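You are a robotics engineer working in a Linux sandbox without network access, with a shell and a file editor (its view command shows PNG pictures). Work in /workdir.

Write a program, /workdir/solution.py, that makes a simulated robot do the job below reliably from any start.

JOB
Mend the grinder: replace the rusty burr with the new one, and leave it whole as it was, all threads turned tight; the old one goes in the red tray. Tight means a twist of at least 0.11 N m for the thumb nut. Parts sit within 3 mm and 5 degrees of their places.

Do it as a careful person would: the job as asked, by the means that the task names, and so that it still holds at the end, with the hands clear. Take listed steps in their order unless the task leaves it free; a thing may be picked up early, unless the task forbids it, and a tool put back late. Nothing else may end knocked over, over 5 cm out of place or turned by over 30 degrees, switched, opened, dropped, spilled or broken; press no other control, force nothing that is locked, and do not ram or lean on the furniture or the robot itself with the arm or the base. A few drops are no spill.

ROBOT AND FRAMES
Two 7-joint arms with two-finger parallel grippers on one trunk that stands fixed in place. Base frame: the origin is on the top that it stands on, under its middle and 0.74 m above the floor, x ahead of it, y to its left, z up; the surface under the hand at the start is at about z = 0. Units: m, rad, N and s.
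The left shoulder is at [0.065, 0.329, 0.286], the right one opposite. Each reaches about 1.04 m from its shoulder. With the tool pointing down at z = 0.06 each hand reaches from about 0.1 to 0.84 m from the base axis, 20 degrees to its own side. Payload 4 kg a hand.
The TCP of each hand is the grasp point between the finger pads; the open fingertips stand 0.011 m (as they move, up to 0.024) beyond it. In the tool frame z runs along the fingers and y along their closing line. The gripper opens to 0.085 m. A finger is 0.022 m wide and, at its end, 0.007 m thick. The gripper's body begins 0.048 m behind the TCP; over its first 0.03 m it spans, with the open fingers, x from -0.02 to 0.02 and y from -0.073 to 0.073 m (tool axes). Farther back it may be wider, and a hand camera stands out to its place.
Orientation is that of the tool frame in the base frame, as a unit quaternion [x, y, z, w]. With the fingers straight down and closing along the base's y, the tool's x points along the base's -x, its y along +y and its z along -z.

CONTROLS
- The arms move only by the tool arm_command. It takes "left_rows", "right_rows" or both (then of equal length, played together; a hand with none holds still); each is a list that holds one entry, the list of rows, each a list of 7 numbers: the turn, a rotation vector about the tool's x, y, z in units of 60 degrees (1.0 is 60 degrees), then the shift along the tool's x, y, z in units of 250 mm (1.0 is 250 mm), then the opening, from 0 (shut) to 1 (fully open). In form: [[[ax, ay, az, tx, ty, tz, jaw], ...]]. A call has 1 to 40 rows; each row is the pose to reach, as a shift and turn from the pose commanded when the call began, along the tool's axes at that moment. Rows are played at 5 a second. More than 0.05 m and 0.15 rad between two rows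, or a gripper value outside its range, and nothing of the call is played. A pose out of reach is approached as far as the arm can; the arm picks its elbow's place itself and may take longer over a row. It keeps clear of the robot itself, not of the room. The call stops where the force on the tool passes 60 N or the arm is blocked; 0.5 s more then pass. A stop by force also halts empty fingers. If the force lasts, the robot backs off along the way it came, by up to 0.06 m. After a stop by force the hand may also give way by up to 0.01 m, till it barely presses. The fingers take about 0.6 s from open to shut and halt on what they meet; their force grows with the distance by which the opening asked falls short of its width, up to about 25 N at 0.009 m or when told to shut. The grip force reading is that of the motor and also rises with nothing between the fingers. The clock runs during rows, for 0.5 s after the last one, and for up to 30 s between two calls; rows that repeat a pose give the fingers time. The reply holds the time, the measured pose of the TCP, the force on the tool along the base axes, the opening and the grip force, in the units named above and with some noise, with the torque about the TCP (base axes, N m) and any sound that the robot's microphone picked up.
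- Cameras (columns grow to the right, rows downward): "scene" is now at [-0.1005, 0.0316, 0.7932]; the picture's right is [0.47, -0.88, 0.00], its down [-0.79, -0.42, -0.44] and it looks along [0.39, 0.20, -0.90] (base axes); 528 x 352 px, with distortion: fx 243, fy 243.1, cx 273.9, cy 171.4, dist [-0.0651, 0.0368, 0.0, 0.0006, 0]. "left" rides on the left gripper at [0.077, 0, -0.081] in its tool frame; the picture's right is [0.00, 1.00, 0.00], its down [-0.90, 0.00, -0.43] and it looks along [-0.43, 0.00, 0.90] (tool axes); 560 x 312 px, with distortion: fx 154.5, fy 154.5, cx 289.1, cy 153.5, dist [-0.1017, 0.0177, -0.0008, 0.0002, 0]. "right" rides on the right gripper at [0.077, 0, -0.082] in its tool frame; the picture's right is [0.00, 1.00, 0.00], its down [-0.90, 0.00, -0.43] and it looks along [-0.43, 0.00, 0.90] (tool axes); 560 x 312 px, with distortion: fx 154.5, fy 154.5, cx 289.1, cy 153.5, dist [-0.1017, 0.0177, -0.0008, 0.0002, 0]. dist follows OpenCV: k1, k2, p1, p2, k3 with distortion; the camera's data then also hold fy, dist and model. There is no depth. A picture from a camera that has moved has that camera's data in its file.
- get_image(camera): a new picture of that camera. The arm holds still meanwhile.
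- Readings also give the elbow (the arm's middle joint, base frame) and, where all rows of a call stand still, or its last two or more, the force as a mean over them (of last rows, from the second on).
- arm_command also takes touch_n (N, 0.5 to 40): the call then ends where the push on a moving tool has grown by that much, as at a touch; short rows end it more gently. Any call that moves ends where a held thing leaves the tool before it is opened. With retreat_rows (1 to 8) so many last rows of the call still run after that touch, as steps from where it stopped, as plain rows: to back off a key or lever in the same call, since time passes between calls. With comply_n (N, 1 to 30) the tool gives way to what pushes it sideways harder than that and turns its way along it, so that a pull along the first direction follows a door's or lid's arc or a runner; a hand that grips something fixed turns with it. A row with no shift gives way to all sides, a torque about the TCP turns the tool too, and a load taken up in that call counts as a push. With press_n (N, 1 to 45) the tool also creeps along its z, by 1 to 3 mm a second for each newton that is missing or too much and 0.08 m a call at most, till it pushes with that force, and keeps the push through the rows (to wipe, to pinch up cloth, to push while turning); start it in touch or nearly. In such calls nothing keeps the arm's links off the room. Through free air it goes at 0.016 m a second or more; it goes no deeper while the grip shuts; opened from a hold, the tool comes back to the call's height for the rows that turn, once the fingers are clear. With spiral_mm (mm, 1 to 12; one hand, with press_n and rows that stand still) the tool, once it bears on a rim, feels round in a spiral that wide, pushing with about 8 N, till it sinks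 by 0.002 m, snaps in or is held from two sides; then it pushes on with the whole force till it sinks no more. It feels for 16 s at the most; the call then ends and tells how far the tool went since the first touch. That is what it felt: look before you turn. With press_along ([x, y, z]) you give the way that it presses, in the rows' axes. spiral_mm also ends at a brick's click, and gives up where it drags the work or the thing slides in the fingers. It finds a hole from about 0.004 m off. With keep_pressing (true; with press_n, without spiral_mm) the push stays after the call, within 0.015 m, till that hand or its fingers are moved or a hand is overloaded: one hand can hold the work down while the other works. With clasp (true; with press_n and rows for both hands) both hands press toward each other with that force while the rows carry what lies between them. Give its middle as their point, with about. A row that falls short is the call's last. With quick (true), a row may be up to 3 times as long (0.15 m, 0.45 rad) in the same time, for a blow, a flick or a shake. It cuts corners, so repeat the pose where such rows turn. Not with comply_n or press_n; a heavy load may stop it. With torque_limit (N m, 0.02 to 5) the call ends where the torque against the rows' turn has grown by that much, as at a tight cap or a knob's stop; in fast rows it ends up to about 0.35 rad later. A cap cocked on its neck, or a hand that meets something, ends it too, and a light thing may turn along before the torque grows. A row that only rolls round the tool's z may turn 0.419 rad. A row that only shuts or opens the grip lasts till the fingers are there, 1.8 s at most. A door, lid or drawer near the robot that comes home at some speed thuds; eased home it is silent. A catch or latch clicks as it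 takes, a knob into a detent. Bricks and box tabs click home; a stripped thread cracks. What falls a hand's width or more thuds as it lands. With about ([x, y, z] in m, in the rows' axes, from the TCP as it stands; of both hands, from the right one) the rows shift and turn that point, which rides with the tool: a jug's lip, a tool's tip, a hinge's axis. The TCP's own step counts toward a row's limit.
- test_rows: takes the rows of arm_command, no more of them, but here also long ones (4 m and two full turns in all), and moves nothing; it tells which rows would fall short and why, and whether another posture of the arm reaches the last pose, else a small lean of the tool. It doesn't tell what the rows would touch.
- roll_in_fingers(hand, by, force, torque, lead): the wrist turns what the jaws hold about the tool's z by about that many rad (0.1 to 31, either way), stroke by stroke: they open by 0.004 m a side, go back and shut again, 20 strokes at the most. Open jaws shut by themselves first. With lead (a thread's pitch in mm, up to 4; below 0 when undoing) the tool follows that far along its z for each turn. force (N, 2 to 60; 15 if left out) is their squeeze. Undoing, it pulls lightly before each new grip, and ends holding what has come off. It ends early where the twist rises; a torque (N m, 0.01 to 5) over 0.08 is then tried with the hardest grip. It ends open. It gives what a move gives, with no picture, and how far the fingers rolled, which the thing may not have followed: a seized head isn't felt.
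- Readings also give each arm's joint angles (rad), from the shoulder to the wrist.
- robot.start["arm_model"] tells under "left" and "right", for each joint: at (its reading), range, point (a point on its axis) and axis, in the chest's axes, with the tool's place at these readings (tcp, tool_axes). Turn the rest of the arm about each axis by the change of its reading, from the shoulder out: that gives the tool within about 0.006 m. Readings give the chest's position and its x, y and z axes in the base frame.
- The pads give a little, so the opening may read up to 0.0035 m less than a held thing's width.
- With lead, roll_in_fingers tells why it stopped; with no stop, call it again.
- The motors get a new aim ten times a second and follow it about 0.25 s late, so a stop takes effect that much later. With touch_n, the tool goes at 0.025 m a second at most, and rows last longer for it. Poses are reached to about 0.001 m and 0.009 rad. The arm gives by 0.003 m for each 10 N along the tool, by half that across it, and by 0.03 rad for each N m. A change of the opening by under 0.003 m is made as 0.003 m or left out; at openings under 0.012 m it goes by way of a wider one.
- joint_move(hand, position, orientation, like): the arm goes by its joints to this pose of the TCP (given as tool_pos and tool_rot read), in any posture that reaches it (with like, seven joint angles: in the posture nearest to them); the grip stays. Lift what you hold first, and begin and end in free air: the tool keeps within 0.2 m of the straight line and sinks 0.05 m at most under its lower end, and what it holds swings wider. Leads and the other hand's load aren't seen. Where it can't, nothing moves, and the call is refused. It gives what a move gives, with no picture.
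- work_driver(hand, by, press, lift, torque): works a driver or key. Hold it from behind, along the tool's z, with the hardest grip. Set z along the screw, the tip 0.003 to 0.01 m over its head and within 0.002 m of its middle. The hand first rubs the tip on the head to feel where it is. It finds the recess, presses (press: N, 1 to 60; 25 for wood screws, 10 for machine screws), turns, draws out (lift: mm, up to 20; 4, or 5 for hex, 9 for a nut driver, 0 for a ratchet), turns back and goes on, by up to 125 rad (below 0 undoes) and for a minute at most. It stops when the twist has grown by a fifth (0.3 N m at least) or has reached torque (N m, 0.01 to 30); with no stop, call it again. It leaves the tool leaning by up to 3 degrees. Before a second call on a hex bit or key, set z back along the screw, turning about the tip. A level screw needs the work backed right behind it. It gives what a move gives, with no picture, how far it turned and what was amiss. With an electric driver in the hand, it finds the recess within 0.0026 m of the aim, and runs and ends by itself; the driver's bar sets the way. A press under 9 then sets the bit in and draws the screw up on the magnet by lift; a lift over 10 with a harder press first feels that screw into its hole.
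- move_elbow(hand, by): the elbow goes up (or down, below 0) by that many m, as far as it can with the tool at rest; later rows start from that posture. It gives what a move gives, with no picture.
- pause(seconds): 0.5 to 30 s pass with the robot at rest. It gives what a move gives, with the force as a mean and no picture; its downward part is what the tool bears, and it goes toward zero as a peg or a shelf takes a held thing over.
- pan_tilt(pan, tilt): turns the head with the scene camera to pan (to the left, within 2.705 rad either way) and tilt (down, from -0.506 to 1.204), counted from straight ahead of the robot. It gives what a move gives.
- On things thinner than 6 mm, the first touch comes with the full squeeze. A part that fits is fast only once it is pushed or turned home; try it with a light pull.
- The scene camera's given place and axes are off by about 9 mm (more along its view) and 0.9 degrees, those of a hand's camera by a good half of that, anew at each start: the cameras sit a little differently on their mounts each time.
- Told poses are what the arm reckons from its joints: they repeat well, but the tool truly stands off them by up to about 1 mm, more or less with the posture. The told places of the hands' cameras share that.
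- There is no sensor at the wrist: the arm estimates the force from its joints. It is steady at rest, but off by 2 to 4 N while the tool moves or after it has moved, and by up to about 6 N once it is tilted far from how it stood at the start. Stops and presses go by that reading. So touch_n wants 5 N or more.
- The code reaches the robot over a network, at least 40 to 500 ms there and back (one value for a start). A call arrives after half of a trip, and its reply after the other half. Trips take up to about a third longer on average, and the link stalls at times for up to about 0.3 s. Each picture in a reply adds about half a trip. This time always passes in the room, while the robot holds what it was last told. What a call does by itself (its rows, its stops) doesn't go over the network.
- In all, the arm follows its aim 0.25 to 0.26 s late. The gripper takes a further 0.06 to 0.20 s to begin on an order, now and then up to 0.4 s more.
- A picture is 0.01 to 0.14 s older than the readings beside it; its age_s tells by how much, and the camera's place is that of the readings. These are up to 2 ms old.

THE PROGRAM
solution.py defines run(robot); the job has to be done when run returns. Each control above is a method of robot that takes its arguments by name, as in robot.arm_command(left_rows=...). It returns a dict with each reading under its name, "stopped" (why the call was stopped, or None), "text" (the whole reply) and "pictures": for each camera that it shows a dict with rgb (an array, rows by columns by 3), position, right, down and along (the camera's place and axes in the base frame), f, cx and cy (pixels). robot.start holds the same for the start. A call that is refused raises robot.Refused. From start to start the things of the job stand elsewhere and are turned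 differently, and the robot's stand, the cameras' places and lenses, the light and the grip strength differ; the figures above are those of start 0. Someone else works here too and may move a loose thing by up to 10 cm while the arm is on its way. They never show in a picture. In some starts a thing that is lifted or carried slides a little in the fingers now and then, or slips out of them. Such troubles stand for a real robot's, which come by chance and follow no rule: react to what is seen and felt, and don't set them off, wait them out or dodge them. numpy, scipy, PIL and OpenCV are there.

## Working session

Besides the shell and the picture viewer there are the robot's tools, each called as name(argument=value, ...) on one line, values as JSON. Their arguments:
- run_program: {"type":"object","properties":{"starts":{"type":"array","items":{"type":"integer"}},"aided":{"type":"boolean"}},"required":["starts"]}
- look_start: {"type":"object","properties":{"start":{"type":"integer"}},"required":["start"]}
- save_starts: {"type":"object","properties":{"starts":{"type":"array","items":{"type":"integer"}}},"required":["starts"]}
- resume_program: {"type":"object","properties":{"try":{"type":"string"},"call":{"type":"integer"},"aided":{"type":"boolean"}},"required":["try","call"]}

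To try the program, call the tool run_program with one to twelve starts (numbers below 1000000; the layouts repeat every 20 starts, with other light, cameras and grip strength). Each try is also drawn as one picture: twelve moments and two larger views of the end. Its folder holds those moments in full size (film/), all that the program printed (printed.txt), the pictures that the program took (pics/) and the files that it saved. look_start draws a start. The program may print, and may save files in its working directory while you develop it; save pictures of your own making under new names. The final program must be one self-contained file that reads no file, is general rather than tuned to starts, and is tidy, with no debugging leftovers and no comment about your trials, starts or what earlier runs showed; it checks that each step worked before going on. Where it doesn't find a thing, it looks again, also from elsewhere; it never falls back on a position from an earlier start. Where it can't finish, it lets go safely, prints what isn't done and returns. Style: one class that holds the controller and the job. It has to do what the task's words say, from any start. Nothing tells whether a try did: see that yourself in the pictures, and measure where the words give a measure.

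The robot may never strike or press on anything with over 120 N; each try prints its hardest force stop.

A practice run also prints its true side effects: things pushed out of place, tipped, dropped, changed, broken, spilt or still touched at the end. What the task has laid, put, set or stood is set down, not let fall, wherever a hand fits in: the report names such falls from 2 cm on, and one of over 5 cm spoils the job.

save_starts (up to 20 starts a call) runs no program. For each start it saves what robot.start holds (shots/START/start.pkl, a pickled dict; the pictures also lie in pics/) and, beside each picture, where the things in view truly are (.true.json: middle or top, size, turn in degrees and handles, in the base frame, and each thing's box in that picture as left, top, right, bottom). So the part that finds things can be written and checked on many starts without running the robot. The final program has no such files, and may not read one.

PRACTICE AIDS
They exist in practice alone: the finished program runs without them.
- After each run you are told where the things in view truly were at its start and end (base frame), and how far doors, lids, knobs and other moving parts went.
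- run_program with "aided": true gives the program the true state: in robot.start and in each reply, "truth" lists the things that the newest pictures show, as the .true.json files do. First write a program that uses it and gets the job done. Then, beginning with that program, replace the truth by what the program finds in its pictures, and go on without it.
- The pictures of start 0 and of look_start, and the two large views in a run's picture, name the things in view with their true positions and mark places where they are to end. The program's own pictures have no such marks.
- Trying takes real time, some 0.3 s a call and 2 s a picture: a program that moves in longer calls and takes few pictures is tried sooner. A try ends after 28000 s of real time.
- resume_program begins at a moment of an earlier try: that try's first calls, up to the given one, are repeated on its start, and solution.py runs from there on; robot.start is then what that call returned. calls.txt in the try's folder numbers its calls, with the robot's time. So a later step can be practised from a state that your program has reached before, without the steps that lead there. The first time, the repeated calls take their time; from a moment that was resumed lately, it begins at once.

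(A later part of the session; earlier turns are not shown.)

```bash
cd /workdir; sed -n 1161,1600p main.py
```

```text
        ticks = np.arange(-0.08, 0.08, 0.003)
        grid = np.concatenate(np.meshgrid(*(hull.mean(0)[:2, None] + ticks), z), 2)
        return grid[self.sample(view, np.isin(view.kinds, colours), grid) > 0.5]

    def locate_tray(self, colour, part):
        """Measures a tray from above; gives the heading at which to work in it, and the view."""
        for attempt in range(4):
            near = self.trays[colour]
            yaw = self.best_yaw(part, near, 0.0)[0]
            self.travel(self.viewing(part, near, OVER_MILL + 0.03 * attempt, yaw))
            view = self.look()
            pose, score = self.search(view, TRAY_MARKS[colour], near, span=0.2, step=0.002)
            if score > 0.55:
                self.trays[colour] = pose
                if norm(pose[:2] - near[:2]) < 0.03:
                    return yaw, view
        raise RuntimeError("a tray can't be made out")

    def shows_on_mill(self, view, part):
        """Whether a part is seen in its place on the spindle."""
        if part is self.crank:
            return self.share(view, part.marks[1], self.mill, part.seat) > 0.5
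        if part is self.new:
            return self.share(view, self.rusty.marks[1], self.mill, part.seat) < 0.3
        return self.share(view, part.marks[0], self.mill, part.seat) > 0.5

    # ---------------------------------------------------------------- handling

    def seize(self, part, before, grip):
        """Comes down gently to a grip and shuts the fingers; tells whether they have the part."""
        if self.lower(before) < 0.002 and self.lower(grip) < 0.003:
            if self.reading["stopped"]:
                self.move(self.here + rise(0.002))
            part.off = (self.here[:3] - grip[:3]) @ heading(grip[3])
            self.set_jaws(0.0)
            if self.holds(part):
                self.held = part
                return True
            self.set_jaws(part.opening)
        self.misses.append(grip)
        return False

    def take_upright(self, part):
        """Grips a part that is on the spindle or stands loose; tells whether that worked."""
        self.opening = part.opening
        if part.pose is None:
            yaw, pose, over = self.locate_mill(part)[0], self.mill, OVER_MILL
            if part is self.nut and self.nut_top is None:
                self.nut_top = self.feel_nut(yaw)
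        else:
            yaw, pose = self.locate_part(part), part.pose
            if yaw is None:
                return False
            over = self.clearance(part, yaw)
        grip = self.gripping(part, pose, part.z, yaw)
        if over + part.hold > self.here[2] + 0.01:
            self.move(at_height(self.here, over + part.hold))
        self.move(at_height(grip, over + part.hold))
        if not self.seize(part, grip + rise(0.015), grip):
            self.move(at_height(self.here, over + part.hold))
            return False
        if part is self.crank:
            part.turn = math.pi * round(abs(wrap(yaw - pose[2])) / math.pi)
        return True

    def set_right(self, part):
        """Picks up a fallen part and lays it on a bare spot, tipped toward upright if there is room.
        Tells whether the fingers got it."""
        pinch = min(self.pinches(part), key=lambda pinch: pinch.effort, default=None)
        if pinch is None:
            raise RuntimeError(f"the {part.name} lies out of reach")
        before, grip = pinch.before, pinch.grip
        points = (pinch.points - grip[:3]) @ tool_axes(grip) @ tool_axes(np.r_[0, 0, 0, 0, pinch.lean]).T
        ahead, aside, _ = -(points.min(0) + points.max(0)) / 2
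        load = Record(name=part.name, radius=part.radius + 0.01, hold=-points[:, 2].min(), ahead=ahead,
                      aside=aside, lean=pinch.lean, middle=0.0, turn=0.0, opening=pinch.width + 0.02,
                      width=pinch.width, play=part.pinch_play)
        self.opening = load.opening
        self.travel(at_height(before, OVER_MILL + 0.03))
        seized = self.seize(load, before, grip)
        self.move(self.here + before - grip if self.here[2] < before[2] else self.here,
                  at_height(before, OVER_MILL + 0.03), step=0.02)
        if seized:
            spot, yaw = self.free_spot(load)
            self.travel(self.gripping(load, spot, OVER_TABLE, yaw))
            if not self.set_down(load, spot, 0.0, yaw):
                self.lay_aside(load)
            if part is self.crank and part.tilt == math.pi:
                self.topple(self.here + rise(0.018 - OVER_TABLE))
            yaw = load.pose[2] - pinch.turn
            part.pose = np.r_[load.pose[:2] - part.middle * heading(yaw)[:2], yaw]
        return seized

    def topple(self, stance):
        """Comes down round what has just been set down, and pushes it over with one finger."""
        self.lower(stance)
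        self.move(self.here + 0.045 * np.r_[heading(stance[3] + math.pi / 2), 0, 0], touch_n=8)
        self.move(self.here + rise(OVER_TABLE))

    def fetch_across(self, part):
        """Has the other hand bring back a part that the working one can't find or get at."""
        self.change_hands()
        try:
            for _ in range(4):
                self.hunt(part)
                if part.pose is None or self.set_right(part):
                    break
        except LookupError:
            self.recover(part)
        self.change_hands()

    def grasp(self, part):
        """Finds a part wherever it is, stands it up if it has toppled, and grips it."""
        helps = 2
        for _ in range(10):
            try:
                lost = part.tilt is None
                if lost:
                    self.hunt(part)
                if not part.tilt and self.take_upright(part):
                    return
                if lost and part.pose is not None:
                    self.set_right(part)
            except RuntimeError:
                if part.pose is None or self.held or not helps:
                    raise
                helps -= 1
                self.fetch_across(part)
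            if part.pose is not None:
                part.tilt = None
        raise RuntimeError(f"the {part.name} can't be gripped")

    def let_go(self, part, over):
        self.set_jaws(part.opening)
        self.move(at_height(self.here, over + part.hold))

    def pull_off(self, part):
        """Draws the held part straight up off the spindle."""
        clear = min(self.here[2] + SPINDLE_TOP + 0.004 - part.seat, OVER_MILL + part.hold)
        if not any(self.move(at_height(self.here, clear), step=0.008, touch_n=7) for _ in range(4)):
            raise RuntimeError(f"the {part.name} doesn't come off the spindle")

    def set_down(self, part, pose, z, yaw):
        """Stands the held part at a place below; tells whether it met the ground there."""
        rest = self.gripping(part, pose, z, yaw)
        self.move(rest + rise(max(self.here[2] - rest[2], OVER_TABLE)), rest + rise(0.04))
        if self.land(rest - rise(0.004)) > 0.02:
            self.move(rest + rise(OVER_TABLE))
            return False
        part.pose, part.z = np.array(pose), z
        self.let_go(part, OVER_TABLE)
        return True

    def is_bare(self, view, part, pose):
        """Whether the table shows at a place, as far as the hand and its load let it be seen."""
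        kinds = self.without_robot(view)
        foot = self.here[:3] - self.gripping(part, np.zeros(2), 0.0, self.here[3])[:3]
        for z in (-0.015, 0.015, 0.045):
            rim = self.placed(circle(part.radius + 0.004, z, x=part.middle), [*foot[:2], pose[2]], foot[2])
            self.paint_over(view, kinds, rim[0])
        points = np.concatenate([self.placed(circle(k * (part.radius + 0.008), 0.0, x=part.middle), pose)[0]
                                 for k in (0.3, 0.7, 1.0)])
        return self.sample(view, ~np.isin(kinds, [TABLE, UNSEEN]), points).mean() < 0.08

    def lay_aside(self, part):
        """Stands the held part on a bare piece of the table."""
        for attempt in range(4):
            spot, yaw = self.free_spot(part)
            self.travel(self.viewing(part, spot, OVER_MILL - 0.06, yaw))
            if (attempt or self.is_bare(self.look(), part, spot)) and self.set_down(part, spot, 0.0, yaw):
                return
            self.blocked.append((*spot[:2], 0.03, 0.04))
        raise RuntimeError(f"there is no room for the {part.name}")

    def scrap(self, part):
        """Stands the held part in the middle of the red tray; tells whether it is seen in there."""
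        for _ in range(3):
            yaw, view = self.locate_tray(RED, part)
            rim = self.find_square(view, RIM_MARKS, self.trays[RED], 0.02)
            if self.set_down(part, self.trays[RED] if rim is None else rim, TRAY_FLOOR, yaw):
                self.move(self.viewing(part, part.pose, OVER_TABLE + 0.03, yaw))
                view = self.look()
                if (self.share(view, (circle(0.011, 0.015), [WOOD]), part.pose) > 0.3
                        and self.share(view, (circle(0.032, 0.004), [TABLE]), part.pose) < 0.2):
                    return True
                part.tilt = None
                return False
        raise RuntimeError(f"the {part.name} can't be set down in the red tray")

    def put_on(self, part, seat):
        """Slides the held part down the spindle; tells whether its foot came to bear at that height."""
        yaw = self.locate_mill(part)[0]
        self.move(self.gripping(part, self.mill, OVER_MILL, yaw))
        if part is self.nut:
            self.twist(self.stroke_range()[1])
            yaw = self.here[3]
        home = self.gripping(part, self.mill, seat, yaw)
        self.line_up(self.gripping(part, self.mill, SPINDLE_TOP + 0.017, yaw))
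        slack = 0.0025 if part is self.nut else 0.005
        height = self.land(home)
        if part in (self.ring, self.hopper):
            for nudge in [*circle(0.0012, 0, 5)[0], *circle(0.0025, 0, 8)[0]]:
                if height > slack:
                    self.move(self.here + rise(0.004))
                    self.line_up(at_height(home + np.r_[nudge, 0, 0], self.here[2]))
                    height = self.land(home + np.r_[nudge, 0, 0])
        else:
            for _ in range(3):
                if height > slack:
                    self.feel_for_hole()
                    height = self.land(at_height(self.here, home[2]))
        return -math.inf < height <= slack

    def build_in(self, part):
        """Puts the held part in its place on the spindle and lets go of it there."""
        if not self.put_on(part, part.seat):
            self.move(at_height(self.here, OVER_MILL + part.hold), step=0.008)
            self.lay_aside(part)
            return False
        part.pose, part.z = None, part.seat
        self.let_go(part, OVER_MILL)
        return self.shows_on_mill(self.locate_mill(part)[1], part)

    def nut_is_free(self):
        """Tries the held nut with a light pull, and lets it back if it is on its thread."""
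        start, force = self.here.copy(), self.reading[f"{self.hand}_ft_force"][2]
        for pull in (0.0025, 0.005):
            self.move(start + rise(pull))
            if (start[2] + pull - self.here[2] > 0.0012
                    or force - self.reading[f"{self.hand}_ft_force"][2] > 4):
                self.move(self.here - rise(0.0025))
                return False
        return True

    def feel_nut(self, yaw):
        """The height at which the shut fingers touch the top of the nut."""
        above = self.gripping(self.nut, self.mill, OVER_MILL, yaw)
        self.set_jaws(0.0)
        self.move(above)
        self.lower(above - rise(0.04))
        top = self.here[2]
        self.move(above)
        self.set_jaws(self.nut.opening)
        return top

    def wind_back(self, yaw):
        """Lets go of the nut on its thread and rolls round it to a heading."""
        self.set_jaws(self.nut.opening)
        grip = self.gripping(self.nut, self.mill, self.nut.z, self.stroke_range().mean())
        path = self.steps([grip])
        if self.poised(path, sway=1.5) < len(path) or abs(self.joints[2]) > 1.4:
            self.swing_to(grip)
            self.move(at_height(grip, OVER_MILL + self.nut.hold))
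            self.lower(grip)
        self.twist(yaw)
        if norm(self.here[:3] - grip[:3]) > 0.0008:
            self.move(np.r_[grip[:3], self.here[3:]])

    def stroke(self, yaw, **options):
        """Grips the nut and turns it toward a heading; tells the angle."""
        if not self.held:
            self.set_jaws(0.0)
            if not self.holds(self.nut):
                raise LookupError("the thumb nut isn't between the fingers")
            self.held = self.nut
        start = self.here[:2]
        angle = self.twist(yaw, PITCH, **options)
        self.mill[:2] = (start + self.here[:2]) / 2
        self.nut.z = max(self.nut.z + PITCH * angle / math.tau, self.nut.seat)
        return abs(angle)

    def unscrew(self):
        """Turns the held nut stroke by stroke until it comes off."""
        (low, high), turned = self.stroke_range(), 0.0
        while turned < MOST_TURNS * math.tau:
            turned += max(self.stroke(high), 1.0)
            if self.nut.z > self.nut.seat + 2 * PITCH and self.nut_is_free():
                return
            self.wind_back(low)
        raise RuntimeError("the thumb nut doesn't come off")

    def screw_on(self, nut):
        """Starts the held nut on its thread and turns it tight; tells whether it is right down."""
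        for _ in range(3):
            if self.put_on(nut, nut.seat + 0.0065):
                nut.z = self.here[2] - nut.hold
                self.stroke(self.stroke_range()[0], torque_limit=TIGHT)
                if not self.nut_is_free():
                    break
            self.move(at_height(self.here, OVER_MILL + nut.hold))
        else:
            self.lay_aside(nut)
            return False
        (low, high), turned, nut.pose = self.stroke_range(), 0.0, None
        while turned < MOST_TURNS * math.tau:
            self.wind_back(high)
            turned += max(self.stroke(low, torque_limit=TIGHT), 1.0)
            if self.reading["stopped"] and self.tighten():
                self.let_go(nut, OVER_MILL)
                return self.feel_nut(self.locate_mill(nut)[0]) < self.nut_top + 0.0025
        raise RuntimeError("the thumb nut doesn't get tight")

    def tighten(self):
        """Tries the nut with the full twist, twice over; tells whether it stood."""
        self.wind_back(self.stroke_range().mean() + 0.3)
        for _ in range(2):
            self.take_stock(self.robot.roll_in_fingers(
                hand=self.hand, by=1.2, force=25, torque=TIGHT, lead=1000 * PITCH))
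            if "rose to the torque" not in self.reading["text"]:
                return False
        return True

    def shift(self, part, deliver):
        """Takes a part from where it is and hands it to a step; goes after it if it slips."""
        self.misses, self.snags = [], self.snags[:0]
        for _ in range(8):
            try:
                self.grasp(part)
                if part is self.nut and part.pose is None:
                    self.unscrew()
                if part.pose is None:
                    self.pull_off(part)
                if deliver(part) is not False:
                    return
            except LookupError as loss:
                print(f"{loss}; looking for it")
                self.recover(part)
        raise RuntimeError(f"the {part.name} can't be brought to its place")

    def recover(self, part):
        """Notes where a part was lost, unless it is seen to have dropped back onto the spindle."""
        fell = np.r_[self.here[:2], self.here[3] - part.turn]
        self.let_go(part, max(OVER_MILL, self.here[2] - part.hold))
        part.pose, part.tilt = fell, None
        if norm(fell[:2] - self.mill[:2]) < 0.08:
            view = self.locate_mill(part)[1]
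            if part is not self.rusty and self.shows_on_mill(view, part):
                part.pose, part.z, part.tilt = None, part.seat + 4 * PITCH * (part is self.nut), 0.0

    # ----------------------------------------------------------------- the job

    def prepare(self):
        self.survey()
        self.take_up(self.choose_hand())
        self.shoulder = self.arms[self.hand].shoulder
        self.stow(OTHER[self.hand])
        self.calibrate()

    def fetch_new_burr(self):
        self.locate_tray(BLUE, self.new)
        self.new.pose, self.new.z = self.trays[BLUE].copy(), TRAY_FLOOR
        self.shift(self.new, self.build_in)

    def withdraw(self):
        """Sets down what the hand still holds, and lifts the hand clear."""
        for set_down in (self.lay_aside, lambda part: self.land(at_height(self.here, part.hold))):
            with contextlib.suppress(RuntimeError, LookupError, self.robot.Refused):
                if self.held:
                    set_down(self.held)
        if self.here is not None:
            self.set_jaws(min(self.gap + 0.012, JAW_SPAN))
            self.move(at_height(self.here, max(self.here[2], OVER_LEAFLET)))

    def run(self):
        outer = [self.nut, self.crank, self.cover, self.hopper, self.ring]
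        steps = [("find the things", self.prepare, ())]
        steps += [(f"take off the {part.name}", self.shift, (part, self.lay_aside)) for part in outer]
        steps += [("put the rusty burr in the red tray", self.shift, (self.rusty, self.scrap)),
                  ("put in the new burr", self.fetch_new_burr, ())]
        steps += [(f"put back the {part.name}", self.shift, (part, self.build_in)) for part in outer[:0:-1]]
        steps += [("screw the thumb nut tight", self.shift, (self.nut, self.screw_on))]
        try:
            while steps:
                steps[0][1](*steps[0][2])
                steps.pop(0)
            print("The grinder is mended.")
        except Exception as trouble:
            print(f"Stopped: {trouble}. Not done: {'; '.join(step[0] for step in steps)}.")
        self.withdraw()


def run(robot):
    GrinderMender(robot).run()
```

```bash
cd /workdir; cat dbg.py; cat ed.py; cat x1.py; cat mkx2.py; cat lg.sh; cat maps.py
```

```text
# ======================= development wrapper =======================
import time as _time, traceback as _tb
np.set_printoptions(precision=4, suppress=True, linewidth=200)
_TN = {"thumb nut": "thumb nut", "crank": "mill crank", "cover": "hopper cover", "hopper": "mill hopper",
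       "ring burr": "ring burr", "rusty burr": "rusty burr", "new burr": "new burr"}
_LOG = open("log.txt", "w")
def _log(self, *a, loud=False):
    s = "%6.1f " % self.reading.get("time", 0) + " ".join(str(x) for x in a)
    _LOG.write(s + "\n"); _LOG.flush()
    if loud: print(s)
def _truth(self, name):
    for t in _LAST[0].get("truth") or []:
        if t["name"] == name: return t
def _fmt(x):
    if isinstance(x, Record): return getattr(x, "name", "rec")
    if isinstance(x, np.ndarray) and x.ndim > 1: return "arr"
    if isinstance(x, (tuple, list)): return "(" + ", ".join(_fmt(y) for y in x) + ")"
    if isinstance(x, (float, np.floating)): return "%.4f" % x
    if callable(x): return x.__name__
    return str(x)
def _wrap(name, post=None, pre=True):
    f = getattr(GrinderMender, name)
    def g(self, *a, **k):
        if pre: _log(self, ">", name, _fmt(a), k or "")
        r = f(self, *a, **k)
        if post: post(self, r, *a, **k)
        return r
    g.__name__ = name
    setattr(GrinderMender, name, g)
def _ret(name):
    return lambda self, r, *a, **k: _log(self, "  <", name, _fmt(r))
_NPIC = [0]; _SEEN = {}
def _p_look(self, r, *a, **k):
    _NPIC[0] += 1
    _log(self, "  look", _NPIC[0], r.camera, "here", self.here, "joints", np.round(self.joints, 2))
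    for n in ("mill leaflet", "red tray", "spares tray", "coffee grinder"):
        t = _truth(self, n)
        if t and "centre" in t:
            c = np.r_[t["centre"][:2], t["yaw"] / 1000]
            if norm(c - _SEEN.setdefault(n, c)) > 0.004:
                _log(self, "MOVED", n, _SEEN[n], c, loud=True); _SEEN[n] = c
    if self.held:
        t = _truth(self, _TN[self.held.name])
        if t and not hasattr(self.held, "tilt"):
            _log(self, "  LOAD", t["centre"], t.get("tilt"), t["foot_top_z"], "gap %.4f" % self.gap)
        elif t:
            c = np.array(t["centre"]); yaw = self.here[3]; p = self.held
            foot = self.here[:3] - (p.ahead + p.off) * heading(yaw) - p.aside * heading(yaw + math.pi / 2) + p.middle * heading(yaw - p.turn)
            d = c - foot
            _log(self, "  INHAND", p.name, "ahead %.1f aside %.1f foot %.1f tilt %s gap %.4f" % (1000 * d @ heading(yaw), 1000 * d @ heading(yaw + math.pi / 2), 1000 * (t["foot_top_z"][0] - self.here[2] + p.hold), t.get("tilt"), self.gap),
                 "yawerr %.1f" % math.degrees(wrap(math.radians(t["yaw"]) - yaw + p.turn)) if p is self.crank else "")
def _p_mill(self, r, *a, **k):
    t = _truth(self, "coffee grinder")
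    _log(self, "  MILL", self.mill, *(["err mm", np.round(1000 * (self.mill[:2] - t["centre"][:2]), 1), "deg %.1f" % math.degrees(wrap(self.mill[2] - math.radians(t["yaw"])))] if t else []))
def _p_part(self, r, part):
    t = _truth(self, _TN[part.name])
    _log(self, "  PART", part.name, r, part.pose, *(["err mm", np.round(1000 * (self.middle(part) - t["centre"][:2]), 1), "tilt", t.get("tilt"), "deg %.1f" % math.degrees(wrap(part.pose[2] - math.radians(t["yaw"])))] if t else []))
def _p_stock(self, r, reading, goal=None, yaw=None):
    h = self.hand
    txt = reading["text"]
    extra = [l for l in txt.split("\n") if not l.startswith(("left_", "right_", "time", "chest", "head", "truth"))]
    _log(self, "    @", self.here, "ok" if r else "NO", "F", np.round(reading[h + "_ft_force"], 1), "gap %.4f" % self.gap, "q", np.round(self.joints, 2),
         "" if r or goal is None else "goal %s" % goal, reading.get("stopped") or "", " | ".join(extra)[:260] if not r else "")
_wrap("look", _p_look, pre=False)
_wrap("locate_mill", _p_mill); _wrap("calibrate", lambda s, r: (_p_mill(s, r), _log(s, "mount", s.mounts[s.hand])))
_wrap("locate_part", _p_part)
def _p_ident(self, r, view, part, near, span):
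    t = _truth(self, _TN[part.name])
    _log(self, "  IDENT", part.name, "near", np.round(near, 3), " ; ".join("%.2f %s z%.3f t%.0f" % (x.score, np.round(x.pose, 3), x.z, math.degrees(x.tilt)) for x in r[:3]),
         "TRUE", t and (t["centre"], t.get("tilt"), t["yaw"], t["foot_top_z"]))
_wrap("identify", _p_ident, pre=False)
def _p_hunt(self, r, part):
    t = _truth(self, _TN[part.name])
    ok = t and part.pose is not None and norm(self.laid(part, part, np.array([part.middle, 0, np.ptp(part.hull[:, 2]) / 2]))[:2] - t["centre"][:2]) < 0.008 and abs(abs(math.degrees(part.tilt)) - t.get("tilt", 0)) < 20
    _log(self, "HUNT", part.name, None if part.pose is None else np.round(part.pose, 3), part.z, "tilt %.0f" % math.degrees(part.tilt), "true", t and (t["centre"], t.get("tilt")), loud=not ok)
_wrap("hunt", _p_hunt)
_ts = GrinderMender.take_stock
def _take_stock(self, reading, goal=None, yaw=None):
    try:
        r = _ts(self, reading, goal, yaw)
    except LookupError:
        _p_stock(self, False, reading, goal, yaw); raise
    _p_stock(self, r, reading, goal, yaw)
    if "leant" in reading["text"] or "would meet" in reading["text"]:
        _log(self, "WARN", [l for l in reading["text"].split("\n") if "leant" in l or "would meet" in l][0][:150], loud=True)
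    return r
GrinderMender.take_stock = _take_stock
_po = GrinderMender.poised
def _poised(self, path, sway=0.9):
    r = _po(self, path, sway)
    if r < len(path): _log(self, "  unpoised at", r, "of", len(path), path[r], sway)
    return r
GrinderMender.poised = _poised
for _n in ("search", "measure", "solve_mount", "shows_on_mill", "stroke_range", "free_spot", "lower", "nut_is_free", "choose_hand", "put_on", "tighten", "feel_nut", "is_bare", "joint_move", "land", "seize", "clearance", "take_upright", "scrap", "build_in", "screw_on"):
    _wrap(_n, _ret(_n), pre=_n in ("put_on", "tighten", "seize", "take_upright", "scrap", "build_in", "screw_on"))
for _n in ("grasp", "pull_off", "lay_aside", "set_right", "look_down", "unscrew", "recover", "feel_for_hole", "swing_to", "stow", "change_hands", "fetch_across", "withdraw", "locate_tray", "set_down"):
    _wrap(_n)
_wrap("shift", lambda s, r, part, deliver: _log(s, "done", part.name, deliver.__name__))
_pin = GrinderMender.pinches
def _pinches(self, part):
    r = sorted(_pin(self, part), key=lambda p: p.effort)
    _log(self, "  PINCH", len(r), *["%.1f %s lean %.2f w %.3f" % (p.effort, p.grip, p.lean, p.width) for p in r[:1]])
    return r
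GrinderMender.pinches = _pinches
_LAST = [{}]
class _Proxy:
    def __init__(self, robot): self._r = robot
    def __getattr__(self, k): return getattr(self._r, k)
    def get_image(self, **k):
        _LAST[0] = self._r.get_image(**k)
        return _LAST[0]
def run(robot):
    m = GrinderMender(_Proxy(robot))
    try:
        m.run()
    except Exception:
        _log(m, _tb.format_exc(), loud=True)
    _log(m, "end; cpu %.0f" % _time.process_time(), m.hand, loud=True)
s=open('main.py').read()
def rep(a,b,n=1):
    global s
    assert s.count(a)==n,(s.count(a),a)
    s=s.replace(a,b)
def save(): open('main.py','w').write(s)

# ---- drop experiment: every part is let fall once on its way out
_lay = GrinderMender.lay_aside
_DROPPED = set()
def _drop(self, part):
    spot, yaw = self.free_spot(part)
    over = self.gripping(part, spot, OVER_MILL, yaw)
    way = self.mill[:2] - spot[:2]; way = np.r_[way / norm(way), 0, 0, 0]
    self.travel(over + 0.05 * way)
    path = self.steps([over - 0.04 * way], 0.03)
    rows = [[0., 0., 0., *map(float, (p[:3] - self.here[:3]) @ self.axes / 0.25), (part.width + 0.006) / JAW_SPAN] for p in path]
    self.held = None; self.opening = part.width + 0.006
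    self.take_stock(self.robot.arm_command(**{self.hand + "_rows": [rows]}), path[-1])
    raise LookupError("dropped " + part.name)
def _once(f):
    def g(self, part):
        if part.name not in _DROPPED:
            _DROPPED.add(part.name); _drop(self, part)
        return f(self, part)
    g.__name__ = f.__name__
    return g
for _n in ("lay_aside", "scrap", "build_in"):
    setattr(GrinderMender, _n, _once(getattr(GrinderMender, _n)))
_tu = GrinderMender.take_upright
_FORCED = []
def _take(self, part):
    if part is self.cover and part.pose is not None and not _FORCED and norm(part.pose[:2] - self.arms[OTHER[self.hand]].shoulder[:2]) < 0.6:
        _FORCED.append(1); _log(self, "forced across", loud=True)
        raise RuntimeError("forced")
    return _tu(self, part)
GrinderMender.take_upright = _take
import re,sys,pickle,base64,zlib,numpy as np
from main import *
arr=lambda s:np.array([float(x) for x in s.split()])
STATES=[]
for a in sys.argv[1:]:
    run,T=a.split(':'); T=float(T); s=int(run.split('start')[1])
    start=pickle.load(open(f'shots/{s}/start.pkl','rb')); m=GrinderMender(Record(start=start)); m.survey()
    st=dict(T=T,start={k:v for k,v in start.items() if k not in('pictures','truth')},trays=m.trays,maps=[np.float16(x) for x in (m.free,m.to_leaflet,m.to_wall)],poses={})
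    for l in open(f'runs/{run}/log.txt'):
        try: t=float(l.split()[0])
        except Exception: continue
        if t>T+0.01: break
        if '< choose_hand' in l: st['hand']=l.split()[-1]
        elif ' mount [' in l: st['mount']=arr(l.split('[')[1].split(']')[0])
        elif ' MILL [' in l: st['mill']=arr(l.split('[')[1].split(']')[0])
        elif '< feel_nut' in l: st.setdefault('nut_top',float(l.split()[-1]))
        elif '> set_down' in l: st['poses'][re.search(r'set_down \((.*?),',l)[1]]=arr(l.split('[')[1].split(']')[0])
        elif '> shift' in l: st['part'],st['deliver']=re.search(r'shift \((.*?), (\w+)\)',l).groups()
        elif ' @ [' in l: st['here']=arr(l.split('[')[1].split(']')[0])
    calls=[(int(l.split()[0]),float(l.split()[1])) for l in open(f'runs/{run}/calls.txt') if l.split()[0].isdigit()]
    print(run,'call',[c for c in calls if abs(c[1]-T)<1.5],st['part'],st['hand'])
    STATES.append(st)
def plain(x):
    if isinstance(x,np.ndarray): return ('ARR',x.astype(float).round(5).tolist())
    if isinstance(x,dict): return {k:plain(v) for k,v in x.items()}
    if isinstance(x,list): return [plain(v) for v in x]
    return x
blob=base64.b85encode(zlib.compress(pickle.dumps(plain(STATES)),9)).decode()
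open('x2.py','w').write('''
import pickle as _pk, base64 as _b, zlib as _z
def _unplain(x):
    if isinstance(x, tuple) and x[0] == 'ARR': return np.array(x[1])
    if isinstance(x, dict): return {k: _unplain(v) for k, v in x.items()}
    if isinstance(x, list): return [_unplain(v) for v in x]
    return x
_STATES = _unplain(_pk.loads(_z.decompress(_b.b85decode(%r))))
def run(robot):
    st = min(_STATES, key=lambda s: abs(s["T"] - robot.start["time"]))
    p = _Proxy(robot); p.start = st["start"]
    m = GrinderMender(p); m.reading = robot.start
    m.trays, m.mill, m.nut_top = st["trays"], st["mill"], st["nut_top"]
    m.free, m.to_leaflet, m.to_wall = st["maps"]; m.mounts[st["hand"]] = st["mount"]
    m.take_up(st["hand"]); m.shoulder = m.arms[m.hand].shoulder; m.opening = m.gap
    for q in m.parts:
        if q.name in st["poses"]: q.pose, q.z = st["poses"][q.name], 0.0
        if q.name == st["part"]: part = q
    part.pose, part.tilt = np.r_[st["here"][:2], st["here"][3]], None
    try:
        m.shift(part, getattr(m, st["deliver"]))
    except Exception:
        _log(m, _tb.format_exc(), loud=True)
    _log(m, "end", loud=True)
'''%blob)
#!/bin/bash
# lg.sh run t0 t1 [grep -v pattern]
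awk -v a=$2 -v b=$3 '$1+0>=a && $1+0<=b' runs/$1/log.txt | grep -v -E "${4:-< (search|measure|clearance|stroke_range)}" | sed -E 's/ +/ /g; s/\[ /[/g; s/ \]/]/g' | cut -c1-${W:-210}
from main import *
import pickle,sys
T=[]
for s in range(20):
    m=GrinderMender(Record(start=pickle.load(open(f'shots/{s}/start.pkl','rb')))); m.survey()
    print(s,[(int(a),round(float(b),2)) for a,b in zip(*m.dbg)])
    cells = np.stack(np.indices((300,380)), -1) * 0.005 + MAP_CORNER; pts=np.dstack([cells,np.zeros((300,380))])
    v=[v for v in m.views if v.camera=='scene'][0]
    im=np.dstack([m.sample(v,v.rgb[...,k],pts) for k in (2,1,0)]).astype(np.uint8)
    for layer,c in ((m.to_wall,(0,0,255)),(m.to_leaflet,(255,0,255))):
        z=cv2.resize((layer<0.001).astype(np.uint8),(380,300),interpolation=0); z[:4]=z[-4:]=0; z[:,:4]=z[:,-4:]=0
        cv2.drawContours(im,cv2.findContours(z,cv2.RETR_LIST,cv2.CHAIN_APPROX_NONE)[0],-1,c,1)
    im=np.ascontiguousarray(im[::-1,::-1]); cv2.putText(im,str(s),(5,20),0,0.7,(0,255,255),2); T.append(im)
cv2.imwrite('s.png',np.vstack([np.hstack(T[i:i+5]) for i in range(0,20,5)]))
```

```bash
cd /workdir; grep -n "held thing\|> hunt\|> recover\|STOP\|stopped" runs/029_start43/log.txt | head -40; ls runs | tail -20
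```

```text
79:  53.7     @ [0.4383 0.0104 0.191  3.8736 0.    ] NO F [ 0.5  0.  -0.1] gap 0.0000 q [ 0.9   0.57  0.28  1.47 -0.17  1.12  0.14] goal [0.4383 0.0104 0.177  3.8782 0.    ] stopped in row 1 (right hand): the force on the tool changed by as much as was asked; the commanded pose now lies on the row's line, as far along as the tool got right joints allow a turn about the tool's z of: [3.84, -3.84] | stopped in row 1 (right hand): the force on the tool changed by as much as was asked; the commanded pose now lies on the row's line, as far along as the tool got
80:  54.8     @ [0.4382 0.0104 0.191  3.8736 0.    ] NO F [ 0.6 -0.2 -0.5] gap 0.0000 q [ 0.9   0.57  0.28  1.47 -0.16  1.12  0.14] goal [0.4383 0.0104 0.177  3.8782 0.    ] stopped in row 1 (right hand): the force on the tool changed by as much as was asked; the commanded pose now lies on the row's line, as far along as the tool got right joints allow a turn about the tool's z of: [3.84, -3.84] | stopped in row 1 (right hand): the force on the tool changed by as much as was asked; the commanded pose now lies on the row's line, as far along as the tool got
175: 183.7     @ [ 0.58   -0.1499  0.0269  4.2865  0.0017] NO F [-0.3 -1.  -0.1] gap 0.0259 q [ 0.31  0.88 -0.04  1.46  0.04  0.8   0.78] goal [ 0.58   -0.1499  0.019   4.2818  0.    ] stopped in row 2 (right hand): the force on the tool changed by as much as was asked; the commanded pose now lies on the row's line, as far along as the tool got right joints allow a turn about the tool's z of: [4.538, -2.967] | stopped in row 2 (right hand): the force on the tool changed by as much as was asked; the commanded pose now lies on the row's line, as far along as the tool got
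176: 184.8     @ [ 0.58   -0.1499  0.0269  4.2865  0.0017] NO F [-0.6 -0.8 -0.2] gap 0.0259 q [ 0.31  0.88 -0.04  1.46  0.04  0.8   0.78] goal [ 0.58   -0.1499  0.019   4.2818  0.    ] stopped in row 1 (right hand): the force on the tool changed by as much as was asked; the commanded pose now lies on the row's line, as far along as the tool got right joints allow a turn about the tool's z of: [4.538, -2.967] | stopped in row 1 (right hand): the force on the tool changed by as much as was asked; the commanded pose now lies on the row's line, as far along as the tool got
210: 205.9     @ [ 0.4399 -0.2034  0.0241  3.4689 -0.0003] NO F [-0.3 -0.6  0.3] gap 0.0232 q [ 0.39  0.67  0.1   2.02 -0.13  0.46  0.13] goal [ 0.4398 -0.2038  0.018   3.472   0.    ] stopped in row 2 (right hand): the force on the tool changed by as much as was asked; the commanded pose now lies on the row's line, as far along as the tool got right joints allow a turn about the tool's z of: [4.189, -4.189] | stopped in row 2 (right hand): the force on the tool changed by as much as was asked; the commanded pose now lies on the row's line, as far along as the tool got
244: 227.5     @ [ 0.6197 -0.2293  0.0368  2.9333 -0.002 ] NO F [ 0.4  1.8 -0.4] gap 0.0240 q [ 0.29  0.9   0.22  1.38 -0.22  0.89 -0.22] goal [ 0.62  -0.23   0.028  2.926  0.   ] stopped in row 2 (right hand): the force on the tool changed by as much as was asked; the commanded pose now lies on the row's line, as far along as the tool got right joints allow a turn about the tool's z of: [3.316, -4.014] | stopped in row 2 (right hand): the force on the tool changed by as much as was asked; the commanded pose now lies on the row's line, as far along as the tool got
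245: 228.6     @ [ 0.6201 -0.2296  0.0368  2.9251 -0.002 ] NO F [ 0.7  2.6 -0.5] gap 0.0240 q [ 0.29  0.9   0.22  1.38 -0.22  0.89 -0.23] goal [ 0.62  -0.23   0.028  2.926  0.   ] stopped in row 1 (right hand): the force on the tool changed by as much as was asked; the commanded pose now lies on the row's line, as far along as the tool got right joints allow a turn about the tool's z of: [3.316, -4.014] | stopped in row 1 (right hand): the force on the tool changed by as much as was asked; the commanded pose now lies on the row's line, as far along as the tool got
270: 246.6     @ [ 0.4526 -0.0307  0.1681  3.4791  0.0016] NO F [-0.4  0.  -0.8] gap 0.0000 q [ 0.7   0.56  0.08  1.56 -0.04  1.02 -0.27] goal [ 0.4524 -0.0309  0.2247  3.4786  0.    ] stopped in row 5 (right hand): the held thing left the tool; the commanded pose is now the measured one right joints allow a turn about the tool's z of: [3.665, -4.189] | stopped in row 5 (right hand): the held thing left the tool; the commanded pose is now the measured one
271: 246.6 > recover (hopper) 
299: 263.3     @ [ 0.4593 -0.0264  0.1684  3.6781  0.0014] NO F [-0.2  0.4 -1.6] gap 0.0000 q [ 0.66  0.58  0.01  1.52 -0.01  1.03 -0.1 ] goal [ 0.4593 -0.0264  0.2243  3.6783  0.    ] stopped in row 5 (right hand): the held thing left the tool; the commanded pose is now the measured one right joints allow a turn about the tool's z of: [3.84, -4.014] | stopped in row 5 (right hand): the held thing left the tool; the commanded pose is now the measured one
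300: 263.3 > recover (hopper) 
337: 292.0     @ [ 0.3665 -0.1933  0.0617  3.2858  0.0058] NO F [ 0.5 -1.1  0.9] gap 0.0035 q [ 0.49  0.5   0.09  2.21 -0.1   0.44 -0.17] goal [ 0.3664 -0.1927  0.0535  3.2904  0.    ] stopped in row 2 (right hand): the force on the tool changed by as much as was asked; the commanded pose now lies on the row's line, as far along as the tool got right joints allow a turn about the tool's z of: [4.014, -4.538] | stopped in row 2 (right hand): the force on the tool changed by as much as was asked; the commanded pose now lies on the row's line, as far along as the tool got
338: 293.0     @ [ 0.3666 -0.193   0.0617  3.2918  0.004 ] NO F [ 0.9 -0.9  0.2] gap 0.0035 q [ 0.49  0.5   0.09  2.21 -0.1   0.44 -0.17] goal [ 0.3664 -0.1927  0.0535  3.2904  0.    ] stopped in row 1 (right hand): the force on the tool changed by as much as was asked; the commanded pose now lies on the row's line, as far along as the tool got right joints allow a turn about the tool's z of: [4.014, -4.538] | stopped in row 1 (right hand): the force on the tool changed by as much as was asked; the commanded pose now lies on the row's line, as far along as the tool got
368: 312.9     @ [0.4339 0.0103 0.2678 3.08   0.5244] NO F [0.1 2.2 0.6] gap 0.0272 q [ 1.31  0.34  0.41  1.74  0.42  0.84 -1.25] goal [0.4339 0.0108 0.267  3.0785 0.5236] stopped in row 2 (right hand): the held thing left the tool; the commanded pose is now the measured one right joints allow a turn about the tool's z of: [2.793, -4.712] | stopped in row 2 (right hand): the held thing left the tool; the commanded pose is now the measured one
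371: 314.8 > recover (ring burr) 
375: 316.9 > hunt (ring burr) 
397: 334.1     @ [0.2822 0.3605 0.218  4.5502 0.405 ] NO F [-1.  -1.4  0.2] gap 0.0435 q [ 1.11  0.82 -0.28  1.02  0.19  0.92  0.07] goal [0.2823 0.3608 0.0754 4.5553 0.4   ] stopped in row 1 (right hand): the force on the tool changed by as much as was asked; the commanded pose now lies on the row's line, as far along as the tool got right joints allow a turn about the tool's z of: [3.665, -3.316] | stopped in row 1 (right hand): the force on the tool changed by as much as was asked; the commanded pose now lies on the row's line, as far along as the tool got
398: 335.4     @ [0.2825 0.361  0.2181 4.5538 0.406 ] NO F [-1.9 -1.6  0.2] gap 0.0432 q [ 1.1   0.82 -0.28  1.02  0.19  0.93  0.07] goal [0.2823 0.3608 0.0754 4.5553 0.4   ] stopped in row 1 (right hand): the force on the tool changed by as much as was asked; the commanded pose now lies on the row's line, as far along as the tool got right joints allow a turn about the tool's z of: [3.665, -3.316] | stopped in row 1 (right hand): the force on the tool changed by as much as was asked; the commanded pose now lies on the row's line, as far along as the tool got
402: 336.1 > hunt (ring burr) 
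470: 393.3     @ [0.391  0.3712 0.2408 4.5161 0.5279] NO F [-1.1 -2.8  2.9] gap 0.0464 q [ 0.92  0.88 -0.39  0.89  0.21  0.89  0.19] goal [0.39   0.3705 0.215  4.5157 0.5   ] stopped in row 17 (right hand): the force on the tool passed its limit at 60 N (the readings are from after the stop); the commanded pose is now the measured one right joints allow a turn about the tool's z of: [3.665, -3.142] | stops so far: 1, the hardest at 60 N | stopped in row 17 (right hand): the force on the tool passed its limit at 60 N (the readings are from after the stop); the commanded pose is now the measu
486: 415.5     @ [0.2692 0.2699 0.0995 6.3332 0.0042] NO F [ 0.9 -0.6 -0.5] gap 0.0432 q [ 1.01  1.04 -0.57  0.96  0.51  1.27  1.69] goal [0.2695 0.2712 0.0797 6.3355 0.    ] stopped in row 4 (right hand): the force on the tool changed by as much as was asked; the commanded pose now lies on the row's line, as far along as the tool got right joints allow a turn about the tool's z of: [5.411, -1.571] | stops so far: 1, the hardest at 60 N | stopped in row 4 (right hand): the force on the tool changed by as much as was asked; the commanded pose now lies on the row's line, as far along as the t
487: 416.7     @ [ 0.2689  0.2712  0.0978  6.3332 -0.0019] NO F [ 0.5 -2.5  0.5] gap 0.0435 q [ 1.02  1.04 -0.57  0.98  0.52  1.25  1.68] goal [0.2695 0.2712 0.0797 6.3355 0.    ] stopped in row 1 (right hand): the force on the tool changed by as much as was asked; the commanded pose now lies on the row's line, as far along as the tool got right joints allow a turn about the tool's z of: [5.411, -1.571] | stops so far: 1, the hardest at 60 N | stopped in row 1 (right hand): the force on the tool changed by as much as was asked; the commanded pose now lies on the row's line, as far along as the t
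491: 418.7 > hunt (ring burr) 
511: 442.1     @ [0.2781 0.261  0.066  4.7204 0.3956] NO F [-0.3 -0.3  0.5] gap 0.0432 q [ 0.94  0.84 -0.33  1.57  0.16  0.41  0.32] goal [0.2795 0.2732 0.0385 4.7124 0.4   ] stopped in row 1 (right hand): the force on the tool changed by as much as was asked; the commanded pose now lies on the row's line, as far along as the tool got right joints allow a turn about the tool's z of: [4.363, -3.491] | stops so far: 1, the hardest at 60 N | stopped in row 1 (right hand): the force on the tool changed by as much as was asked; the commanded pose now lies on the row's line, as far along as the t
512: 443.2     @ [0.2786 0.2613 0.0663 4.7185 0.3987] NO F [-1.5 -0.2 -0.3] gap 0.0432 q [ 0.94  0.83 -0.32  1.57  0.16  0.41  0.32] goal [0.2795 0.2732 0.0385 4.7124 0.4   ] stopped in row 1 (right hand): the force on the tool changed by as much as was asked; the commanded pose now lies on the row's line, as far along as the tool got right joints allow a turn about the tool's z of: [4.363, -3.491] | stops so far: 1, the hardest at 60 N | stopped in row 1 (right hand): the force on the tool changed by as much as was asked; the commanded pose now lies on the row's line, as far along as the t
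516: 445.5 > hunt (ring burr) 
572: 494.2     @ [ 0.5979 -0.0937  0.0365  4.3636  0.5216] NO F [-0.7 -0.1  0. ] gap 0.0509 q [-0.1   0.92 -0.47  1.68 -0.25  0.35  1.3 ] goal [ 0.5987 -0.0936  0.029   4.3657  0.5236] stopped in row 2 (right hand): the force on the tool changed by as much as was asked; the commanded pose now lies on the row's line, as far along as the tool got right joints allow a turn about the tool's z of: [5.061, -2.967] | stops so far: 1, the hardest at 60 N | stopped in row 2 (right hand): the force on the tool changed by as much as was asked; the commanded pose now lies on the row's line, as far along as the t
573: 495.3     @ [ 0.5984 -0.0944  0.0358  4.3618  0.5217] NO F [-0.2  0.4 -1.2] gap 0.0509 q [-0.11  0.92 -0.47  1.68 -0.25  0.35  1.3 ] goal [ 0.5987 -0.0936  0.029   4.3657  0.5236] stopped in row 1 (right hand): the force on the tool changed by as much as was asked; the commanded pose now lies on the row's line, as far along as the tool got right joints allow a turn about the tool's z of: [5.061, -2.967] | stops so far: 1, the hardest at 60 N | stopped in row 1 (right hand): the force on the tool changed by as much as was asked; the commanded pose now lies on the row's line, as far along as the t
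598: 511.2     @ [0.4374 0.0031 0.1493 4.6754 0.5235] NO F [-1.7 -2.5 -2.8] gap 0.0176 q [ 0.02  0.6  -0.62  1.89 -0.25  0.47  1.24] goal [0.4381 0.004  0.2129 4.6789 0.5236] stopped in row 6 (right hand): the force on the tool changed by as much as was asked; the commanded pose now lies on the row's line, as far along as the tool got right joints allow a turn about the tool's z of: [5.061, -3.142] | stops so far: 1, the hardest at 60 N | stopped in row 6 (right hand): the force on the tool changed by as much as was asked; the commanded pose now lies on the row's line, as far along as the t
599: 512.3     @ [0.439  0.0041 0.1513 4.6753 0.5267] NO F [ 1.7 -0.5 -1.4] gap 0.0176 q [ 0.02  0.6  -0.62  1.89 -0.25  0.47  1.24] goal [0.4374 0.0031 0.2129 4.6754 0.5235] stopped in row 2 (right hand): the force on the tool changed by as much as was asked; the commanded pose now lies on the row's line, as far along as the tool got right joints allow a turn about the tool's z of: [5.061, -3.142] | stops so far: 1, the hardest at 60 N | stopped in row 2 (right hand): the force on the tool changed by as much as was asked; the commanded pose now lies on the row's line, as far along as the t
610: 522.5     @ [0.154  0.0039 0.0541 5.7794 0.5218] NO F [-1.6 -0.9 -0.1] gap 0.0176 q [ 0.32  0.81 -0.75  2.18  0.01  0.4   1.71] goal [0.154  0.0039 0.046  5.7726 0.5236] stopped in row 2 (right hand): the force on the tool changed by as much as was asked; the commanded pose now lies on the row's line, as far along as the tool got right joints allow a turn about the tool's z of: [5.934, -2.618] | stops so far: 1, the hardest at 60 N | stopped in row 2 (right hand): the force on the tool changed by as much as was asked; the commanded pose now lies on the row's line, as far along as the t
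611: 523.5     @ [0.154  0.0039 0.0536 5.7785 0.5247] NO F [-2.1 -1.1 -1.9] gap 0.0176 q [ 0.32  0.81 -0.76  2.18  0.01  0.4   1.71] goal [0.154  0.0039 0.046  5.7726 0.5236] stopped in row 1 (right hand): the force on the tool changed by as much as was asked; the commanded pose now lies on the row's line, as far along as the tool got right joints allow a turn about the tool's z of: [5.934, -2.618] | stops so far: 1, the hardest at 60 N | stopped in row 1 (right hand): the force on the tool changed by as much as was asked; the commanded pose now lies on the row's line, as far along as the t
660: 554.1     @ [0.4389 0.0043 0.1118 4.6801 0.5208] NO F [-0.3 -0.4 -0.3] gap 0.0179 q [ 0.21  0.62 -0.33  1.93 -0.65  0.44  1.64] goal [0.439  0.0044 0.108  4.6784 0.5236] stopped in row 3 (right hand): the force on the tool changed by as much as was asked; the commanded pose now lies on the row's line, as far along as the tool got right joints allow a turn about the tool's z of: [5.236, -3.142] | stops so far: 1, the hardest at 60 N | stopped in row 3 (right hand): the force on the tool changed by as much as was asked; the commanded pose now lies on the row's line, as far along as the t
708: 582.5     @ [0.4387 0.0076 0.0989 4.6722 0.5281] NO F [-0.4 -0.5  0. ] gap 0.0509 q [ 0.22  0.65 -0.33  1.94 -0.71  0.4   1.7 ] goal [0.4392 0.0071 0.095  4.6768 0.5236] stopped in row 3 (right hand): the force on the tool changed by as much as was asked; the commanded pose now lies on the row's line, as far along as the tool got right joints allow a turn about the tool's z of: [5.236, -3.142] | stops so far: 1, the hardest at 60 N | stopped in row 3 (right hand): the force on the tool changed by as much as was asked; the commanded pose now lies on the row's line, as far along as the t
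754: 609.7     @ [ 0.462  -0.0269  0.136   3.6801  0.0009] NO F [-0.4  0.2  0.7] gap 0.0035 q [ 0.83  0.63  0.29  1.57 -0.2   0.97  0.06] goal [ 0.4616 -0.0266  0.1315  3.6767  0.    ] stopped in row 3 (right hand): the force on the tool changed by as much as was asked; the commanded pose now lies on the row's line, as far along as the tool got right joints allow a turn about the tool's z of: [3.84, -4.014] | stops so far: 1, the hardest at 60 N | stopped in row 3 (right hand): the force on the tool changed by as much as was asked; the commanded pose now lies on the row's line, as far along as the to
802: 636.7     @ [ 0.4388  0.0104  0.1495  3.6781 -0.0014] NO F [ 0.2 -0.6  0.6] gap 0.0240 q [ 0.89  0.63  0.26  1.52 -0.18  1.02 -0.04] goal [0.4395 0.0106 0.145  3.6768 0.    ] stopped in row 2 (right hand): the force on the tool changed by as much as was asked; the commanded pose now lies on the row's line, as far along as the tool got right joints allow a turn about the tool's z of: [3.665, -4.014] | stops so far: 1, the hardest at 60 N | stopped in row 2 (right hand): the force on the tool changed by as much as was asked; the commanded pose now lies on the row's line, as far along as the t
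850: 659.4     @ [0.4395 0.0102 0.1619 3.8395 0.0019] NO F [-0.4  1.1 -0.9] gap 0.0232 q [ 0.87  0.61  0.22  1.51 -0.15  1.04  0.09] goal [0.4396 0.0102 0.158  3.8415 0.    ] stopped in row 2 (right hand): the force on the tool changed by as much as was asked; the commanded pose now lies on the row's line, as far along as the tool got right joints allow a turn about the tool's z of: [3.84, -3.84] | stops so far: 1, the hardest at 60 N | stopped in row 2 (right hand): the force on the tool changed by as much as was asked; the commanded pose now lies on the row's line, as far along as the too
898: 682.3     @ [ 0.4399  0.0103  0.1814  5.8723 -0.002 ] NO F [ 0.2 -0.2 -0.3] gap 0.0269 q [ 0.57  0.6  -0.26  1.46  0.16  1.1   1.87] goal [0.439  0.0104 0.1775 5.8765 0.    ] stopped in row 1 (right hand): the force on the tool changed by as much as was asked; the commanded pose now lies on the row's line, as far along as the tool got right joints allow a turn about the tool's z of: [5.934, -1.92] | stops so far: 1, the hardest at 60 N | stopped in row 1 (right hand): the force on the tool changed by as much as was asked; the commanded pose now lies on the row's line, as far along as the to
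950: 782.3     @ [0.4397 0.0103 0.1761 3.8825 0.0026] NO F [-0.1  1.7 -0.3] gap 0.0269 q [ 0.68  0.59 -0.08  1.48  0.05  1.07 -0.03] goal [0.4393 0.0103 0.1758 1.8765 0.    ] stopped in row 9 (right hand): the torque grew by the amount asked; the commanded pose is now the measured one right joints allow a turn about the tool's z of: [3.84, -3.84] | stops so far: 1, the hardest at 60 N | stopped in row 9 (right hand): the torque grew by the amount asked; the commanded pose is now the measured one
963: 802.1     @ [ 0.4395  0.0103  0.1764  2.9653 -0.002 ] NO F [-0.2  0.4 -0.7] gap 0.0259 q [ 0.79  0.59  0.1   1.48 -0.07  1.08 -0.85] goal [0.4394 0.0101 0.1762 1.8765 0.    ] stopped in row 14 (right hand): the torque grew by the amount asked; the commanded pose is now the measured one right joints allow a turn about the tool's z of: [2.967, -4.712] | stops so far: 1, the hardest at 60 N | stopped in row 14 (right hand): the torque grew by the amount asked; the commanded pose is now the measured one
024_start5
024_start7
024_start8
024_start9
025_start12
026_start14
027_start11
028_start13
029_start40
029_start41
029_start42
029_start43
029_start44
029_start45
029_start46
029_start47
029_start48
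029_start49
029_start50
029_start51
```

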